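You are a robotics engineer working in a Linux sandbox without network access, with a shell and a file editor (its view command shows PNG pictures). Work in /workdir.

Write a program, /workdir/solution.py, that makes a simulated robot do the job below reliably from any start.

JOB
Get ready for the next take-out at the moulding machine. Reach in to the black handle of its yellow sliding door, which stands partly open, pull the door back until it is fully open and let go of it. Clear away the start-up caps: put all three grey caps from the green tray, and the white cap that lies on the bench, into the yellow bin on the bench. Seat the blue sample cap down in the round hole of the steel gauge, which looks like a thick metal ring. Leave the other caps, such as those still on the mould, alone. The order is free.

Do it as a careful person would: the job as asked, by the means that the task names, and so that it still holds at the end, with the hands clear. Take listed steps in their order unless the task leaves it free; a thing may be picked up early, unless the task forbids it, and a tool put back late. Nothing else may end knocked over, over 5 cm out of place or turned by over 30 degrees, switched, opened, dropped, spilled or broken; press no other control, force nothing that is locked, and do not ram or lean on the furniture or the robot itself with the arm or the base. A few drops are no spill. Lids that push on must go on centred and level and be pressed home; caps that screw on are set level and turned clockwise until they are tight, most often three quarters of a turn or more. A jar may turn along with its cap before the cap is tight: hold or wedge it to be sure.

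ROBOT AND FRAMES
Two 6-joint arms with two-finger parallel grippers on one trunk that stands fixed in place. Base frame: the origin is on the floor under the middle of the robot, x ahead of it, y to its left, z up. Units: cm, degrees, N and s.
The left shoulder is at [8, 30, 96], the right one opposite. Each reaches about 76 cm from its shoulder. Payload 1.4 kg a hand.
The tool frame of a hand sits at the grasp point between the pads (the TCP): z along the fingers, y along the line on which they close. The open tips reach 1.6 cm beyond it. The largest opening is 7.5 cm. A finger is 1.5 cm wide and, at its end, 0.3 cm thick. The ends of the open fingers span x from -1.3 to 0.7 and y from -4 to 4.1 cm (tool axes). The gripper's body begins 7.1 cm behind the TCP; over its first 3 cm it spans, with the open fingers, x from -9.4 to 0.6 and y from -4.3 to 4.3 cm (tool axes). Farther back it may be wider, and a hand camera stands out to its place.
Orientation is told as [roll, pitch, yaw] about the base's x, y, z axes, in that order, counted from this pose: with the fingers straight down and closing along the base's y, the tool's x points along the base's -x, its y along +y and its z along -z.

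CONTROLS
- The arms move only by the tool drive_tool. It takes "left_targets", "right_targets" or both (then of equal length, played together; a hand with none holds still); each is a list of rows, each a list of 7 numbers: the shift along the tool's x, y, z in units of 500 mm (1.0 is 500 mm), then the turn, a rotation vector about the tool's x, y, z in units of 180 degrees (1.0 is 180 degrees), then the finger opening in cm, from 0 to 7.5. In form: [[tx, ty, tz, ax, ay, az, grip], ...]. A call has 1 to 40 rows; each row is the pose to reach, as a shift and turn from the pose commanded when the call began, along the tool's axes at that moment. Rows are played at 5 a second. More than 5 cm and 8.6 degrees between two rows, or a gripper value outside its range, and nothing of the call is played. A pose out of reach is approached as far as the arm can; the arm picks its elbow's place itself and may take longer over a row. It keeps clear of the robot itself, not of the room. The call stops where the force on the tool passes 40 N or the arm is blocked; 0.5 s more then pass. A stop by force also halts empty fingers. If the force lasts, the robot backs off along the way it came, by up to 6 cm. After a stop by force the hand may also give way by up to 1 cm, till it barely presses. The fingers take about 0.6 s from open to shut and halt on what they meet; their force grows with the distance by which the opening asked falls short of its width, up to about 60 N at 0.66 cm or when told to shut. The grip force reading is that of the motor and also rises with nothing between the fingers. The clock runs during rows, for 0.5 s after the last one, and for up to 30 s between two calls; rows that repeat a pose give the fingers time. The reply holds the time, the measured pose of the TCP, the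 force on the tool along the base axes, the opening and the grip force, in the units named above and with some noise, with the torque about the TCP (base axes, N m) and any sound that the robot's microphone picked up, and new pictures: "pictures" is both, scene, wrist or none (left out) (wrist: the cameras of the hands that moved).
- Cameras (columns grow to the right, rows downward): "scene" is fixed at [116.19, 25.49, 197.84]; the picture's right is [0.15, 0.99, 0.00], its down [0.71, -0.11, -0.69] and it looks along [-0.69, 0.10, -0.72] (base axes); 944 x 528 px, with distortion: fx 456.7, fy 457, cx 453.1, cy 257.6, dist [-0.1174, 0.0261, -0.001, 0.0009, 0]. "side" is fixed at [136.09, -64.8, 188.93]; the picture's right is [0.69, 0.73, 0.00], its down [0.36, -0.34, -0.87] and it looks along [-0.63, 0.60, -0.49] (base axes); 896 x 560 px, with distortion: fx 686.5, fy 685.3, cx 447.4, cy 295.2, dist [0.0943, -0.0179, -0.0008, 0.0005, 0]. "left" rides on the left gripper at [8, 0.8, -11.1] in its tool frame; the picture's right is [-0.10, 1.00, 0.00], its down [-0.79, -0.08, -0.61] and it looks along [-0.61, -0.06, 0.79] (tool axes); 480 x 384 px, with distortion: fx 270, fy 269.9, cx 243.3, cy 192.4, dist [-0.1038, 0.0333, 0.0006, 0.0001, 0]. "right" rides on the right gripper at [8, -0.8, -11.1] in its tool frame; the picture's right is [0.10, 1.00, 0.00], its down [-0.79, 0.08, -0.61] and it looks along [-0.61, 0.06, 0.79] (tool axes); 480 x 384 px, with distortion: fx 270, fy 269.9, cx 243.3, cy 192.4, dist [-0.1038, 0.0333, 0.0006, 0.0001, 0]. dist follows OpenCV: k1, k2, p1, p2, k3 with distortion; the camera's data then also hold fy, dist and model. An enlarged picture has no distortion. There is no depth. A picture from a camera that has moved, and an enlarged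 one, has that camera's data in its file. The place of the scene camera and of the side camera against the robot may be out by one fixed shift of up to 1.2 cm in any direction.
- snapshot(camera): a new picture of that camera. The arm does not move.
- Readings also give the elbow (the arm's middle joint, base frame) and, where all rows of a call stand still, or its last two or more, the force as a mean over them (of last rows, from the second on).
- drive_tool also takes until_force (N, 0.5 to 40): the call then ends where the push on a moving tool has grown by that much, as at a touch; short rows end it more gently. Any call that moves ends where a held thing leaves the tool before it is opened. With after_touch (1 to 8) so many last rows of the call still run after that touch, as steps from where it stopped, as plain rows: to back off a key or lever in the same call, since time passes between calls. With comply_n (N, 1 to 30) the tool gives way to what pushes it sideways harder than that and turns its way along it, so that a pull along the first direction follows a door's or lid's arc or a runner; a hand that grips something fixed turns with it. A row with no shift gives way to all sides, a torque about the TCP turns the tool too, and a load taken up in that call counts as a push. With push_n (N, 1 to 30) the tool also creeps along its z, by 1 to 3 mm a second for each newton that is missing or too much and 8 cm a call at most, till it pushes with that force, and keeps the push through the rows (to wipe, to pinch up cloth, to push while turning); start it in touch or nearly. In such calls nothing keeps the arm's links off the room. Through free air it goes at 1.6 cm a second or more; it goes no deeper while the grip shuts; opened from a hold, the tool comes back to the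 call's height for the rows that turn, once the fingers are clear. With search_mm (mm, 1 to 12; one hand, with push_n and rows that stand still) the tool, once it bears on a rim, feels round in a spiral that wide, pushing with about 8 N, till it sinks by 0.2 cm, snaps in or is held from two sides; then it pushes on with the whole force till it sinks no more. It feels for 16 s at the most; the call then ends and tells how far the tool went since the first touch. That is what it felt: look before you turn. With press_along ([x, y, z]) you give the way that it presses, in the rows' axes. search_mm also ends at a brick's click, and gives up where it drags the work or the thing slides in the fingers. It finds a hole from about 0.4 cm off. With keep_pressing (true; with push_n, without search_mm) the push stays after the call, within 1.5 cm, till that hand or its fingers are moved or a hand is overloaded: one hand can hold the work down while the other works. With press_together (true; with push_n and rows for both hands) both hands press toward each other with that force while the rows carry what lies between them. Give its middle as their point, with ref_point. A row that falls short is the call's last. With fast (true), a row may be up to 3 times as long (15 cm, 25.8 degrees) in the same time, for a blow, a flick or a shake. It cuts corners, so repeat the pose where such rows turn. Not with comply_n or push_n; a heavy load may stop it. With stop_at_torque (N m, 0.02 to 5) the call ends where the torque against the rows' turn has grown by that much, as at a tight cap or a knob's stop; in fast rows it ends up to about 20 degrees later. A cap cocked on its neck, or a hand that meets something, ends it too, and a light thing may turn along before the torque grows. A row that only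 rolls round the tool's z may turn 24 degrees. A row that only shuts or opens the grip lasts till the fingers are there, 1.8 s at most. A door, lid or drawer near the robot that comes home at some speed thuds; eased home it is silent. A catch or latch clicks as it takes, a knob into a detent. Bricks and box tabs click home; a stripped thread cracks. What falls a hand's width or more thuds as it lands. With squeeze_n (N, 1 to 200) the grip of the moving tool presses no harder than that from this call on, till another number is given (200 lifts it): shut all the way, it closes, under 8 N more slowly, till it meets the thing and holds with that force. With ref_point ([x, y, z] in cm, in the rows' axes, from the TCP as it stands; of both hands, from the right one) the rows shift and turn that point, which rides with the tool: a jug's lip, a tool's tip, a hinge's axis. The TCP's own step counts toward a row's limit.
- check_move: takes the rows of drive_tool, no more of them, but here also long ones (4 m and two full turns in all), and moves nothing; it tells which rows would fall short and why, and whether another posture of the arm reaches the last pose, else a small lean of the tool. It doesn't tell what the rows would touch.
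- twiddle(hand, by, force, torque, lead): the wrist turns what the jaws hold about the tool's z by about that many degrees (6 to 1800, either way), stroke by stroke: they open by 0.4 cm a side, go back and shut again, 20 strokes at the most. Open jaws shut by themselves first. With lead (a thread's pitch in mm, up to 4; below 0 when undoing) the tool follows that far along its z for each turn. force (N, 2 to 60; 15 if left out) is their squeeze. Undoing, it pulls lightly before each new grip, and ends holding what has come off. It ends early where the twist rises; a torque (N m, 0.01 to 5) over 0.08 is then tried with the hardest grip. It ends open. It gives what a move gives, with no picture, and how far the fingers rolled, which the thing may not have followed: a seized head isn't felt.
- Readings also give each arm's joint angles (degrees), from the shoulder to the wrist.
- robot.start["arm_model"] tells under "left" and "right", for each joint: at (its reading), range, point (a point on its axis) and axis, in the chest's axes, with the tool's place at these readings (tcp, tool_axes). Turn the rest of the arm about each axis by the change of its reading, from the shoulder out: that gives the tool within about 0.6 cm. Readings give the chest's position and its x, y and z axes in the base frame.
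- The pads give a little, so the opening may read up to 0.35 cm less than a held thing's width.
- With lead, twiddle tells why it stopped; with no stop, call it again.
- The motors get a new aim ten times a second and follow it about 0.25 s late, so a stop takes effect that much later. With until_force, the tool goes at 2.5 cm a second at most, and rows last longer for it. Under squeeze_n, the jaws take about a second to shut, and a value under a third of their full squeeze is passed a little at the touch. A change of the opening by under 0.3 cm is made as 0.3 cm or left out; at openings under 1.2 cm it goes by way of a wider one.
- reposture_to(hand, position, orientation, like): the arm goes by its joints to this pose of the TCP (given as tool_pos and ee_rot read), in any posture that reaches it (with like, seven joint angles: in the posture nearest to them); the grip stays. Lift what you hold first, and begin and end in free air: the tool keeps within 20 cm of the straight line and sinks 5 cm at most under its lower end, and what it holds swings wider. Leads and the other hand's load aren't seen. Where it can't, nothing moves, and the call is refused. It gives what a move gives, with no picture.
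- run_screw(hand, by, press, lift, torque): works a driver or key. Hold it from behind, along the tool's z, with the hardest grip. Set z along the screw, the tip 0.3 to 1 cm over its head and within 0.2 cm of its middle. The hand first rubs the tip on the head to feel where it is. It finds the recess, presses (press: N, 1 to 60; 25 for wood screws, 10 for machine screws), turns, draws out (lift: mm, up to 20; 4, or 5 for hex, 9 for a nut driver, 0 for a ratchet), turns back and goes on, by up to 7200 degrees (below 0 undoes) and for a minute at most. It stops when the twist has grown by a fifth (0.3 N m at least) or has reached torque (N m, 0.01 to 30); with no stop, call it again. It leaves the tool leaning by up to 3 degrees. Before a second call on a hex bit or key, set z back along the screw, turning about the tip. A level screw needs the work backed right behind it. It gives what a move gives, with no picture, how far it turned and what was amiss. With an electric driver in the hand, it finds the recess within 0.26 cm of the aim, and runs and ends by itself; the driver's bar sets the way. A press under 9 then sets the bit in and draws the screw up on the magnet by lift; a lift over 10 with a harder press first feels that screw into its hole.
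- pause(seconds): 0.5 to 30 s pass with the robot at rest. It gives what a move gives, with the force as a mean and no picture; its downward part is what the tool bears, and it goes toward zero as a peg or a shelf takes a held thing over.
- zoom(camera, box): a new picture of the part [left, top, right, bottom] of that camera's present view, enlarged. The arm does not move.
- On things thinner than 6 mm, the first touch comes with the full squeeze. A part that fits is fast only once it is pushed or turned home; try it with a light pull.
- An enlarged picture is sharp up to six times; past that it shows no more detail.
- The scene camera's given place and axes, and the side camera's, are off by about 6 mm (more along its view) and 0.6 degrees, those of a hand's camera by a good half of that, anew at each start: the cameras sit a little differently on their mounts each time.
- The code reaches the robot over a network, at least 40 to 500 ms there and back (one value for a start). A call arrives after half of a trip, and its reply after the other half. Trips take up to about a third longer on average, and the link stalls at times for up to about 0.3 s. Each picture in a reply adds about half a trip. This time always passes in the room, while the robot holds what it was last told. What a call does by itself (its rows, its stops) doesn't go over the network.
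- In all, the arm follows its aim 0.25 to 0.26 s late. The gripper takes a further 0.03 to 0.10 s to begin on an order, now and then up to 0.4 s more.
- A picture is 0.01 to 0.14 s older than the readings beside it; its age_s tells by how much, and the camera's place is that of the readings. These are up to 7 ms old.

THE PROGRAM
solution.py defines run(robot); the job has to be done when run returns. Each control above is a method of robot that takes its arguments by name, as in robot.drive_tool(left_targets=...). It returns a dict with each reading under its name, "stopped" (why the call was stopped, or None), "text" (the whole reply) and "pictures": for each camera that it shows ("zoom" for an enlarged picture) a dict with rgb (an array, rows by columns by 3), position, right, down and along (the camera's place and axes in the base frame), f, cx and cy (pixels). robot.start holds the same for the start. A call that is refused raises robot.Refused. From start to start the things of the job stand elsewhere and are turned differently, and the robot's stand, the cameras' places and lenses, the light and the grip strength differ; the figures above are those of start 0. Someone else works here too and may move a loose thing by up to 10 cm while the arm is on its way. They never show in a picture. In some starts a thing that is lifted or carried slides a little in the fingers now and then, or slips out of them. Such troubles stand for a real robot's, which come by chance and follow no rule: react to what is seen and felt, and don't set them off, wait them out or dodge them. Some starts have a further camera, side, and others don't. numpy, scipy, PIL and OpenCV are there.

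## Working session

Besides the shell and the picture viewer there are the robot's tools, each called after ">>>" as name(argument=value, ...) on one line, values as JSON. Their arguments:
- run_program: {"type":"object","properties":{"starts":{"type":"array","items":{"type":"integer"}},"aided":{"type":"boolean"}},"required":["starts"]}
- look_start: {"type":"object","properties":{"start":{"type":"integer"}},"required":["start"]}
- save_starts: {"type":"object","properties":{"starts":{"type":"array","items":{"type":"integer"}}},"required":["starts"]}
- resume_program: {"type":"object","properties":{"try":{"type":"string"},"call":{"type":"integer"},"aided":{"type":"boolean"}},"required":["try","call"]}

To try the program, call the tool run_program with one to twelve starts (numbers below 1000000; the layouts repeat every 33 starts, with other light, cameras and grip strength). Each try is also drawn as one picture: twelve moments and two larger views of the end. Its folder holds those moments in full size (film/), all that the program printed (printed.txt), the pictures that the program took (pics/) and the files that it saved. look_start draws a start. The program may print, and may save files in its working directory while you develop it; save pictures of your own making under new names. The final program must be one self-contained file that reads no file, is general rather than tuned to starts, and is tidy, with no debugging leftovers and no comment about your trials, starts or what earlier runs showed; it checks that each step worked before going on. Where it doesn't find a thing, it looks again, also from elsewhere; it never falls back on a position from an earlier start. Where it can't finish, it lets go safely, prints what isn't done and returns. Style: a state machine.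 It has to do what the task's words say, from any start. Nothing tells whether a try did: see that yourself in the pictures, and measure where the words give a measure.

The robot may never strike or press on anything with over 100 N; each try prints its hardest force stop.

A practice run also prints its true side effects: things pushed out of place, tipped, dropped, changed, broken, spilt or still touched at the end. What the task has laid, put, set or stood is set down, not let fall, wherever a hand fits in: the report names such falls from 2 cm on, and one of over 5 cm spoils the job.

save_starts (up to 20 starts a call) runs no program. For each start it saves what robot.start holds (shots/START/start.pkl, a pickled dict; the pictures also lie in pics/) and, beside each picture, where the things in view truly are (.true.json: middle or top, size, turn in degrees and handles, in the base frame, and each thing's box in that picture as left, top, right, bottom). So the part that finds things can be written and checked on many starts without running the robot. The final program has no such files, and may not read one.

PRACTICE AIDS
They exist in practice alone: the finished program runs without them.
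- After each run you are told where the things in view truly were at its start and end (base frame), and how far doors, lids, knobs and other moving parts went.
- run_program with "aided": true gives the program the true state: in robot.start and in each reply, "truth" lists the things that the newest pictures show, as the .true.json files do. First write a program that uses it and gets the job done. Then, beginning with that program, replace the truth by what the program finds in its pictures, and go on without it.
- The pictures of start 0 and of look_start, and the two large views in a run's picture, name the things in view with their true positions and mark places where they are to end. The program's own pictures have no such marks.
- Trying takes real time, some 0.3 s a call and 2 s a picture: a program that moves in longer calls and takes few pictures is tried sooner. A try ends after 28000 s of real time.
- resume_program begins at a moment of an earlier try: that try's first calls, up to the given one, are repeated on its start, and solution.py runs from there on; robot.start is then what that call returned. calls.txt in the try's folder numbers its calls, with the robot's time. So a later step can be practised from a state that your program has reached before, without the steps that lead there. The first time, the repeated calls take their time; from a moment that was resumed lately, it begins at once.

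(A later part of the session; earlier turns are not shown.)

>>> run_program(starts=[385,342,343,344,345,346,347,348,349,350,351,352], aided=false)

```text
start 385: the program ran to its end; ended at 418 s after 160 calls; force stops 0; side effects: none; picture: runs/036_start385/film.png
truly, at the start (base frame, cm): yellow safety door middle [1.4, 70.6, 151.0], slid to 50.0 (shut 0.0, open 82.0); ribbed cap middle [47.4, 37.5, 75.7], turned 0.0 degrees; yellow regrind bin middle [75.8, 6.1, 79.0], turned 152.0 degrees; ribbed cap middle [53.9, 37.8, 75.7], turned 40.0 degrees; ribbed cap middle [47.6, 31.0, 75.7], turned 80.0 degrees; ribbed cap middle [46.8, 61.3, 75.3], turned 162.0 degrees; bore of the cup gauge top [59.4, 51.0, 74.4], turned 0.0 degrees; ribbed cap middle [41.3, -0.7, 75.3], turned 113.0 degrees; green cap tray middle [57.4, 32.0, 75.7], turned 0.0 degrees; cup gauge middle [59.4, 51.0, 75.0], turned 0.0 degrees; left bench drawer middle [60.0, 8.3, 61.6], slid to 0.0 (shut 0.0, open 36.0)
truly, at the end (base frame, cm): yellow safety door middle [-30.6, 70.6, 151.0], slid to 82.0 (shut 0.0, open 82.0); ribbed cap middle [70.8, 6.2, 77.5], turned -94.0 degrees; yellow regrind bin middle [75.8, 6.1, 79.0], turned 152.0 degrees; ribbed cap middle [76.6, 7.1, 75.7], turned 76.0 degrees; ribbed cap middle [73.3, 2.2, 76.9], turned 110.0 degrees; ribbed cap middle [59.1, 51.3, 75.8], turned 105.0 degrees; bore of the cup gauge top [59.1, 51.3, 74.4], turned 0.0 degrees; ribbed cap middle [73.2, 12.9, 75.7], turned 114.0 degrees
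truly, parts that move: yellow safety door slides from 0 (shut) to 820 (open) mm: 500 at the start, 500 to 820 on the way, 820 at the end; left bench drawer slides from 0 (shut) to 360 (open) mm: 0 at the start, 0 to 0 on the way, 0 at the end; mould cleaner spray button slides from 0 (shut) to 3 (open) mm: -0 at the start, -0 to -0 on the way, -0 at the end; bench scale tare button slides from 0 (shut) to 2 (open) mm: -0 at the start, -0 to -0 on the way, -0 at the end; right bench drawer slides from 0 (shut) to 360 (open) mm: 0 at the start, 0 to 0 on the way, 0 at the end

start 342: the program ran to its end; ended at 356 s after 157 calls; force stops 0; side effects: none; picture: runs/036_start342/film.png
truly, at the start (base frame, cm): yellow safety door middle [6.4, 70.6, 151.0], slid to 50.0 (shut 0.0, open 82.0); ribbed cap middle [51.8, 37.5, 75.7], turned 0.0 degrees; yellow regrind bin middle [67.5, 0.8, 79.0], turned 171.0 degrees; ribbed cap middle [58.3, 37.8, 75.7], turned 40.0 degrees; ribbed cap middle [52.0, 31.0, 75.7], turned 80.0 degrees; ribbed cap middle [39.6, 43.7, 75.3], turned 71.0 degrees; bore of the cup gauge top [63.8, 51.0, 74.4], turned 0.0 degrees; ribbed cap middle [37.8, 2.8, 75.3], turned 14.0 degrees; green cap tray middle [61.8, 32.0, 75.7], turned 0.0 degrees; cup gauge middle [63.8, 51.0, 75.0], turned 0.0 degrees; left bench drawer middle [65.0, 8.3, 61.6], slid to 0.0 (shut 0.0, open 36.0)
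truly, at the end (base frame, cm): yellow safety door middle [-25.6, 70.6, 151.0], slid to 82.0 (shut 0.0, open 82.0); ribbed cap middle [65.7, 5.7, 78.2], turned -14.0 degrees; yellow regrind bin middle [67.5, 0.8, 79.0], turned 171.0 degrees; ribbed cap middle [64.5, 2.5, 75.7], turned 18.0 degrees; ribbed cap middle [72.1, 4.1, 75.7], turned 65.0 degrees; ribbed cap middle [63.8, 50.9, 75.8], turned 61.0 degrees; bore of the cup gauge top [63.8, 50.8, 74.4], turned 0.0 degrees; ribbed cap middle [67.6, -3.7, 75.7], turned 99.0 degrees
truly, parts that move: yellow safety door slides from 0 (shut) to 820 (open) mm: 500 at the start, 500 to 820 on the way, 820 at the end; left bench drawer slides from 0 (shut) to 360 (open) mm: 0 at the start, 0 to 0 on the way, 0 at the end; mould cleaner spray button slides from 0 (shut) to 3 (open) mm: -0 at the start, -0 to -0 on the way, -0 at the end

start 343: the program ran to its end; ended at 346 s after 161 calls; force stops 0; side effects: none; picture: runs/036_start343/film.png
truly, at the start (base frame, cm): yellow safety door middle [6.4, 55.6, 151.0], slid to 50.0 (shut 0.0, open 82.0); ribbed cap middle [37.4, 22.5, 75.7], turned 0.0 degrees; yellow regrind bin middle [53.9, -12.8, 79.0], turned -148.0 degrees; ribbed cap middle [43.9, 22.8, 75.7], turned 40.0 degrees; ribbed cap middle [37.6, 16.0, 75.7], turned 80.0 degrees; ribbed cap middle [32.5, 34.9, 75.3], turned -91.0 degrees; bore of the cup gauge top [49.4, 36.0, 74.4], turned 0.0 degrees; ribbed cap middle [33.4, -7.5, 75.3], turned -145.0 degrees; cup gauge middle [49.4, 36.0, 75.0], turned 0.0 degrees; green cap tray middle [47.4, 17.0, 75.7], turned 0.0 degrees; left bench drawer middle [65.0, -6.7, 61.6], slid to 0.0 (shut 0.0, open 36.0)
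truly, at the end (base frame, cm): yellow safety door middle [-25.6, 55.6, 151.0], slid to 82.0 (shut 0.0, open 82.0); ribbed cap middle [53.9, -17.4, 75.7], turned -34.0 degrees; yellow regrind bin middle [53.9, -12.8, 79.0], turned -148.0 degrees; ribbed cap middle [48.2, -16.4, 75.7], turned 68.0 degrees; ribbed cap middle [58.8, -8.8, 75.7], turned 47.0 degrees; ribbed cap middle [49.4, 35.9, 75.8], turned -123.0 degrees; bore of the cup gauge top [49.4, 35.9, 74.4], turned 0.0 degrees; ribbed cap middle [49.6, -10.4, 75.7], turned -175.0 degrees; cup gauge middle [49.4, 35.9, 75.0], turned 0.0 degrees; green cap tray middle [47.4, 17.0, 75.7], turned 0.0 degrees
truly, parts that move: yellow safety door slides from 0 (shut) to 820 (open) mm: 500 at the start, 500 to 820 on the way, 820 at the end; left bench drawer slides from 0 (shut) to 360 (open) mm: 0 at the start, 0 to 0 on the way, 0 at the end

start 344: the program ran to its end; ended at 403 s after 167 calls; force stops 0; side effects: none; picture: runs/036_start344/film.png
truly, at the start (base frame, cm): yellow safety door middle [6.4, 55.6, 151.0], slid to 50.0 (shut 0.0, open 82.0); ribbed cap middle [39.6, 22.5, 75.7], turned 0.0 degrees; yellow regrind bin middle [58.4, -7.2, 79.0], turned -146.0 degrees; ribbed cap middle [46.1, 22.8, 75.7], turned 40.0 degrees; ribbed cap middle [39.8, 16.0, 75.7], turned 80.0 degrees; ribbed cap middle [41.4, 47.4, 75.3], turned 14.0 degrees; bore of the cup gauge top [51.6, 36.0, 74.4], turned 0.0 degrees; ribbed cap middle [34.0, 0.9, 75.3], turned 4.0 degrees; cup gauge middle [51.6, 36.0, 75.0], turned 0.0 degrees; green cap tray middle [49.6, 17.0, 75.7], turned 0.0 degrees; left bench drawer middle [65.0, -6.7, 61.6], slid to 0.0 (shut 0.0, open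 36.0)
truly, at the end (base frame, cm): yellow safety door middle [-25.6, 55.6, 151.0], slid to 82.0 (shut 0.0, open 82.0); ribbed cap middle [55.1, -4.3, 75.7], turned -17.0 degrees; yellow regrind bin middle [58.4, -7.2, 79.0], turned -146.0 degrees; ribbed cap middle [52.7, -10.1, 75.7], turned 85.0 degrees; ribbed cap middle [62.3, -2.3, 75.7], turned 41.0 degrees; ribbed cap middle [51.5, 35.8, 75.8], turned -79.0 degrees; bore of the cup gauge top [51.5, 35.8, 74.4], turned 0.0 degrees; ribbed cap middle [57.7, -12.8, 75.7], turned 70.0 degrees; cup gauge middle [51.5, 35.8, 75.0], turned 0.0 degrees; green cap tray middle [49.6, 17.0, 75.7], turned 0.0 degrees
truly, parts that move: yellow safety door slides from 0 (shut) to 820 (open) mm: 500 at the start, 500 to 820 on the way, 820 at the end; left bench drawer slides from 0 (shut) to 360 (open) mm: 0 at the start, 0 to 0 on the way, 0 at the end; bench scale tare button slides from 0 (shut) to 2 (open) mm: -0 at the start, -0 to -0 on the way, -0 at the end

start 345: the program ran to its end; ended at 377 s after 166 calls; force stops 0; side effects: none; picture: runs/036_start345/film.png
truly, at the start (base frame, cm): yellow safety door middle [1.4, 65.6, 151.0], slid to 50.0 (shut 0.0, open 82.0); ribbed cap middle [38.7, 32.5, 75.7], turned 0.0 degrees; yellow regrind bin middle [61.8, -3.3, 79.0], turned 36.0 degrees; ribbed cap middle [45.2, 32.8, 75.7], turned 40.0 degrees; ribbed cap middle [38.9, 26.0, 75.7], turned 80.0 degrees; ribbed cap middle [38.9, 54.6, 75.3], turned 36.0 degrees; bore of the cup gauge top [50.7, 46.0, 74.4], turned 0.0 degrees; ribbed cap middle [39.6, 2.0, 75.3], turned -177.0 degrees; green cap tray middle [48.7, 27.0, 75.7], turned 0.0 degrees; cup gauge middle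 [50.7, 46.0, 75.0], turned 0.0 degrees; left bench drawer middle [60.0, 3.3, 61.6], slid to 0.0 (shut 0.0, open 36.0)
truly, at the end (base frame, cm): yellow safety door middle [-30.6, 65.6, 151.0], slid to 82.0 (shut 0.0, open 82.0); ribbed cap middle [59.8, -1.9, 75.7], turned 22.0 degrees; yellow regrind bin middle [61.8, -3.3, 79.0], turned 36.0 degrees; ribbed cap middle [56.3, -7.1, 75.7], turned 68.0 degrees; ribbed cap middle [63.2, -8.0, 75.7], turned 84.0 degrees; ribbed cap middle [50.7, 45.8, 75.8], turned -52.0 degrees; bore of the cup gauge top [50.7, 45.8, 74.4], turned 0.0 degrees; ribbed cap middle [64.9, 1.1, 75.7], turned 174.0 degrees; green cap tray middle [48.7, 27.0, 75.7], turned 0.0 degrees
truly, parts that move: yellow safety door slides from 0 (shut) to 820 (open) mm: 500 at the start, 500 to 820 on the way, 820 at the end; left bench drawer slides from 0 (shut) to 360 (open) mm: 0 at the start, 0 to 0 on the way, 0 at the end; bench scale tare button slides from 0 (shut) to 2 (open) mm: -0 at the start, -0 to -0 on the way, -0 at the end; mould cleaner spray button slides from 0 (shut) to 3 (open) mm: -0 at the start, -0 to -0 on the way, -0 at the end

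start 346: the program ran to its end; ended at 393 s after 155 calls; force stops 0; side effects: none; picture: runs/036_start346/film.png
truly, at the start (base frame, cm): yellow safety door middle [1.4, 65.6, 151.0], slid to 50.0 (shut 0.0, open 82.0); ribbed cap middle [42.0, 22.6, 75.7], turned 0.0 degrees; yellow regrind bin middle [58.0, -4.9, 79.0], turned 0.0 degrees; ribbed cap middle [48.5, 22.9, 75.7], turned 40.0 degrees; ribbed cap middle [42.2, 16.1, 75.7], turned 80.0 degrees; ribbed cap middle [30.4, 40.1, 75.3], turned 66.0 degrees; bore of the cup gauge top [54.0, 36.1, 74.4], turned 0.0 degrees; ribbed cap middle [28.6, 2.8, 75.3], turned -138.0 degrees; cup gauge middle [54.0, 36.1, 75.0], turned 0.0 degrees; green cap tray middle [52.0, 17.1, 75.7], turned 0.0 degrees; left bench drawer middle [60.0, 3.3, 61.6], slid to 0.0 (shut 0.0, open 36.0)
truly, at the end (base frame, cm): yellow safety door middle [-30.6, 65.6, 151.0], slid to 82.0 (shut 0.0, open 82.0); ribbed cap middle [61.7, -0.7, 75.7], turned -77.0 degrees; yellow regrind bin middle [58.0, -4.9, 79.0], turned 0.0 degrees; ribbed cap middle [53.2, -1.2, 75.7], turned 50.0 degrees; ribbed cap middle [54.1, -9.0, 75.7], turned 98.0 degrees; ribbed cap middle [53.9, 36.3, 75.8], turned 42.0 degrees; bore of the cup gauge top [53.9, 36.3, 74.4], turned -1.0 degrees; ribbed cap middle [64.1, -7.8, 75.7], turned -120.0 degrees
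truly, parts that move: yellow safety door slides from 0 (shut) to 820 (open) mm: 500 at the start, 500 to 820 on the way, 820 at the end; left bench drawer slides from 0 (shut) to 360 (open) mm: 0 at the start, 0 to 0 on the way, 0 at the end; bench scale tare button slides from 0 (shut) to 2 (open) mm: -0 at the start, -0 to -0 on the way, -0 at the end

start 347: the program ran to its end; ended at 377 s after 157 calls; force stops 0; side effects: none; picture: runs/036_start347/film.png
truly, at the start (base frame, cm): yellow safety door middle [6.4, 55.6, 151.0], slid to 50.0 (shut 0.0, open 82.0); ribbed cap middle [47.0, 11.7, 75.7], turned 0.0 degrees; yellow regrind bin middle [63.0, -15.8, 79.0], turned 0.0 degrees; ribbed cap middle [53.5, 12.0, 75.7], turned 40.0 degrees; ribbed cap middle [47.2, 5.2, 75.7], turned 80.0 degrees; ribbed cap middle [43.2, 37.3, 75.3], turned 149.0 degrees; bore of the cup gauge top [59.0, 25.2, 74.4], turned 0.0 degrees; ribbed cap middle [41.6, -14.5, 75.3], turned 66.0 degrees; cup gauge middle [59.0, 25.2, 75.0], turned 0.0 degrees; green cap tray middle [57.0, 6.2, 75.7], turned 0.0 degrees; left bench drawer middle [65.0, -6.7, 61.6], slid to 0.0 (shut 0.0, open 36.0)
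truly, at the end (base frame, cm): yellow safety door middle [-25.6, 55.6, 151.0], slid to 82.0 (shut 0.0, open 82.0); ribbed cap middle [68.5, -18.5, 75.7], turned 14.0 degrees; yellow regrind bin middle [63.0, -15.8, 79.0], turned 0.0 degrees; ribbed cap middle [59.8, -11.4, 75.7], turned 21.0 degrees; ribbed cap middle [58.1, -20.2, 75.7], turned 135.0 degrees; ribbed cap middle [58.9, 25.4, 75.8], turned 152.0 degrees; bore of the cup gauge top [58.9, 25.4, 74.4], turned 0.0 degrees; ribbed cap middle [62.4, -16.4, 75.7], turned 105.0 degrees
truly, parts that move: yellow safety door slides from 0 (shut) to 820 (open) mm: 500 at the start, 500 to 820 on the way, 820 at the end; left bench drawer slides from 0 (shut) to 360 (open) mm: 0 at the start, 0 to 0 on the way, 0 at the end; bench scale tare button slides from 0 (shut) to 2 (open) mm: -0 at the start, -0 to -0 on the way, -0 at the end

start 348: the program ran to its end; ended at 341 s after 155 calls; force stops 0; side effects: none; picture: runs/036_start348/film.png
truly, at the start (base frame, cm): yellow safety door middle [1.4, 65.6, 151.0], slid to 50.0 (shut 0.0, open 82.0); ribbed cap middle [36.7, 32.5, 75.7], turned 0.0 degrees; yellow regrind bin middle [62.9, -3.1, 79.0], turned 60.0 degrees; ribbed cap middle [43.2, 32.8, 75.7], turned 40.0 degrees; ribbed cap middle [36.9, 26.0, 75.7], turned 80.0 degrees; ribbed cap middle [37.8, 55.3, 75.3], turned 110.0 degrees; bore of the cup gauge top [48.7, 46.0, 74.4], turned 0.0 degrees; ribbed cap middle [28.6, 11.4, 75.3], turned 16.0 degrees; green cap tray middle [46.7, 27.0, 75.7], turned 0.0 degrees; cup gauge middle [48.7, 46.0, 75.0], turned 0.0 degrees; left bench drawer middle [60.0, 3.3, 61.6], slid to 0.0 (shut 0.0, open 36.0)
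truly, at the end (base frame, cm): yellow safety door middle [-30.6, 65.6, 151.0], slid to 82.0 (shut 0.0, open 82.0); ribbed cap middle [61.6, -1.4, 75.7], turned -40.0 degrees; yellow regrind bin middle [62.9, -3.1, 79.0], turned 60.0 degrees; ribbed cap middle [64.7, 3.5, 75.7], turned 3.0 degrees; ribbed cap middle [59.1, -8.0, 75.7], turned 106.0 degrees; ribbed cap middle [48.7, 45.9, 75.8], turned 28.0 degrees; bore of the cup gauge top [48.7, 45.9, 74.4], turned 0.0 degrees; ribbed cap middle [64.9, -7.8, 75.7], turned 7.0 degrees; green cap tray middle [46.7, 27.0, 75.7], turned 0.0 degrees; cup gauge middle [48.7, 45.9, 75.0], turned 0.0 degrees
truly, parts that move: yellow safety door slides from 0 (shut) to 820 (open) mm: 500 at the start, 500 to 820 on the way, 820 at the end; left bench drawer slides from 0 (shut) to 360 (open) mm: 0 at the start, 0 to 0 on the way, 0 at the end; bench scale tare button slides from 0 (shut) to 2 (open) mm: -0 at the start, -0 to -0 on the way, -0 at the end

start 349: the program ran to its end; ended at 385 s after 160 calls; force stops 0; side effects: none; picture: runs/036_start349/film.png
truly, at the start (base frame, cm): yellow safety door middle [1.4, 70.6, 151.0], slid to 50.0 (shut 0.0, open 82.0); ribbed cap middle [36.7, 37.5, 75.7], turned 0.0 degrees; yellow regrind bin middle [64.3, 3.2, 79.0], turned -132.0 degrees; ribbed cap middle [43.2, 37.8, 75.7], turned 40.0 degrees; ribbed cap middle [36.9, 31.0, 75.7], turned 80.0 degrees; ribbed cap middle [34.5, 54.1, 75.3], turned 24.0 degrees; bore of the cup gauge top [48.7, 51.0, 74.4], turned 0.0 degrees; ribbed cap middle [40.9, 9.8, 75.3], turned -29.0 degrees; green cap tray middle [46.7, 32.0, 75.7], turned 0.0 degrees; cup gauge middle [48.7, 51.0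, 75.0], turned 0.0 degrees; left bench drawer middle [60.0, 8.3, 61.6], slid to 0.0 (shut 0.0, open 36.0)
truly, at the end (base frame, cm): yellow safety door middle [-30.6, 70.6, 151.0], slid to 82.0 (shut 0.0, open 82.0); ribbed cap middle [60.4, -2.1, 75.7], turned -14.0 degrees; yellow regrind bin middle [64.3, 3.2, 79.0], turned -132.0 degrees; ribbed cap middle [66.5, 8.2, 75.7], turned -15.0 degrees; ribbed cap middle [65.8, -0.4, 75.7], turned 136.0 degrees; ribbed cap middle [48.6, 51.1, 75.8], turned 23.0 degrees; bore of the cup gauge top [48.5, 51.1, 74.4], turned 0.0 degrees; ribbed cap middle [61.3, 3.5, 75.7], turned -42.0 degrees; green cap tray middle [46.7, 32.0, 75.7], turned 0.0 degrees
truly, parts that move: yellow safety door slides from 0 (shut) to 820 (open) mm: 500 at the start, 500 to 820 on the way, 820 at the end; left bench drawer slides from 0 (shut) to 360 (open) mm: 0 at the start, 0 to 0 on the way, 0 at the end; bench scale tare button slides from 0 (shut) to 2 (open) mm: -0 at the start, -0 to -0 on the way, -0 at the end
Setback in pick_start_up_cap: the cap is no longer at its place

start 350: the program ran to its end; ended at 373 s after 156 calls; force stops 0; side effects: none; picture: runs/036_start350/film.png
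truly, at the start (base frame, cm): yellow safety door middle [1.4, 70.6, 151.0], slid to 50.0 (shut 0.0, open 82.0); ribbed cap middle [42.0, 26.9, 75.7], turned 0.0 degrees; yellow regrind bin middle [58.0, -0.6, 79.0], turned 0.0 degrees; ribbed cap middle [48.5, 27.2, 75.7], turned 40.0 degrees; ribbed cap middle [42.2, 20.4, 75.7], turned 80.0 degrees; ribbed cap middle [43.4, 50.0, 75.3], turned 133.0 degrees; bore of the cup gauge top [54.0, 40.4, 74.4], turned 0.0 degrees; ribbed cap middle [34.9, -3.4, 75.3], turned 50.0 degrees; green cap tray middle [52.0, 21.4, 75.7], turned 0.0 degrees; cup gauge middle [54.0, 40.4, 75.0], turned 0.0 degrees; left bench drawer middle [60.0, 8.3, 61.6], slid to 0.0 (shut 0.0, open 36.0)
truly, at the end (base frame, cm): yellow safety door middle [-30.6, 70.6, 151.0], slid to 82.0 (shut 0.0, open 82.0); ribbed cap middle [60.5, 3.6, 75.7], turned -62.0 degrees; yellow regrind bin middle [58.0, -0.6, 79.0], turned 0.0 degrees; ribbed cap middle [52.2, 3.7, 75.7], turned 37.0 degrees; ribbed cap middle [52.8, -4.4, 75.7], turned 91.0 degrees; ribbed cap middle [54.0, 40.4, 75.8], turned 104.0 degrees; bore of the cup gauge top [54.0, 40.3, 74.4], turned 0.0 degrees; ribbed cap middle [63.3, -4.3, 75.7], turned 86.0 degrees
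truly, parts that move: yellow safety door slides from 0 (shut) to 820 (open) mm: 500 at the start, 500 to 820 on the way, 820 at the end; left bench drawer slides from 0 (shut) to 360 (open) mm: 0 at the start, 0 to 0 on the way, 0 at the end; bench scale tare button slides from 0 (shut) to 2 (open) mm: -0 at the start, -0 to -0 on the way, -0 at the end

start 351: the program ran to its end; ended at 361 s after 154 calls; force stops 0; side effects: none; picture: runs/036_start351/film.png
truly, at the start (base frame, cm): yellow safety door middle [1.4, 70.6, 151.0], slid to 50.0 (shut 0.0, open 82.0); ribbed cap middle [42.0, 27.4, 75.7], turned 0.0 degrees; yellow regrind bin middle [58.0, -0.1, 79.0], turned 0.0 degrees; ribbed cap middle [48.5, 27.7, 75.7], turned 40.0 degrees; ribbed cap middle [42.2, 20.9, 75.7], turned 80.0 degrees; ribbed cap middle [41.8, 49.1, 75.3], turned 83.0 degrees; bore of the cup gauge top [54.0, 40.9, 74.4], turned 0.0 degrees; ribbed cap middle [35.8, 3.1, 75.3], turned -173.0 degrees; green cap tray middle [52.0, 21.9, 75.7], turned 0.0 degrees; cup gauge middle [54.0, 40.9, 75.0], turned 0.0 degrees; left bench drawer middle [60.0, 8.3, 61.6], slid to 0.0 (shut 0.0, open 36.0)
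truly, at the end (base frame, cm): yellow safety door middle [-30.6, 70.6, 151.0], slid to 82.0 (shut 0.0, open 82.0); ribbed cap middle [63.4, 4.0, 75.7], turned -93.0 degrees; yellow regrind bin middle [58.0, -0.1, 79.0], turned 0.0 degrees; ribbed cap middle [53.0, 4.3, 75.7], turned 39.0 degrees; ribbed cap middle [53.1, -3.2, 75.7], turned 92.0 degrees; ribbed cap middle [54.0, 40.7, 75.8], turned 62.0 degrees; bore of the cup gauge top [54.0, 40.7, 74.4], turned 1.0 degrees; ribbed cap middle [63.9, -4.6, 75.7], turned -134.0 degrees
truly, parts that move: yellow safety door slides from 0 (shut) to 820 (open) mm: 500 at the start, 500 to 820 on the way, 820 at the end; left bench drawer slides from 0 (shut) to 360 (open) mm: 0 at the start, 0 to 0 on the way, 0 at the end

start 352: the program ran to its end; ended at 326 s after 152 calls; force stops 0; side effects: none; picture: runs/036_start352/film.png
truly, at the start (base frame, cm): yellow safety door middle [1.4, 70.6, 151.0], slid to 50.0 (shut 0.0, open 82.0); ribbed cap middle [47.4, 37.5, 75.7], turned 0.0 degrees; yellow regrind bin middle [75.8, 6.1, 79.0], turned 152.0 degrees; ribbed cap middle [53.9, 37.8, 75.7], turned 40.0 degrees; ribbed cap middle [47.6, 31.0, 75.7], turned 80.0 degrees; ribbed cap middle [46.8, 61.3, 75.3], turned 162.0 degrees; bore of the cup gauge top [59.4, 51.0, 74.4], turned 0.0 degrees; ribbed cap middle [41.3, -0.7, 75.3], turned 113.0 degrees; green cap tray middle [57.4, 32.0, 75.7], turned 0.0 degrees; cup gauge middle [59.4, 51.0, 75.0], turned 0.0 degrees; left bench drawer middle [60.0, 8.3, 61.6], slid to 0.0 (shut 0.0, open 36.0)
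truly, at the end (base frame, cm): yellow safety door middle [-30.6, 70.6, 151.0], slid to 82.0 (shut 0.0, open 82.0); ribbed cap middle [67.9, 5.0, 76.9], turned 120.0 degrees; yellow regrind bin middle [75.8, 6.1, 79.0], turned 153.0 degrees; ribbed cap middle [79.1, 6.5, 75.7], turned 83.0 degrees; ribbed cap middle [73.8, 4.4, 75.7], turned 99.0 degrees; ribbed cap middle [59.3, 51.2, 75.8], turned 107.0 degrees; bore of the cup gauge top [59.2, 51.2, 74.4], turned 0.0 degrees; ribbed cap middle [74.4, 4.3, 78.3], turned 134.0 degrees
truly, parts that move: yellow safety door slides from 0 (shut) to 820 (open) mm: 500 at the start, 500 to 820 on the way, 820 at the end; left bench drawer slides from 0 (shut) to 360 (open) mm: 0 at the start, 0 to 0 on the way, 0 at the end; bench scale tare button slides from 0 (shut) to 2 (open) mm: -0 at the start, -0 to -0 on the way, -0 at the end; mould cleaner spray button slides from 0 (shut) to 3 (open) mm: -0 at the start, -0 to -0 on the way, -0 at the end
```

```bash
cd /workdir; cp solution.py /tmp/sol_v3_ok.py; cmp solution.py src/main.py && echo same
```

```text
same
```

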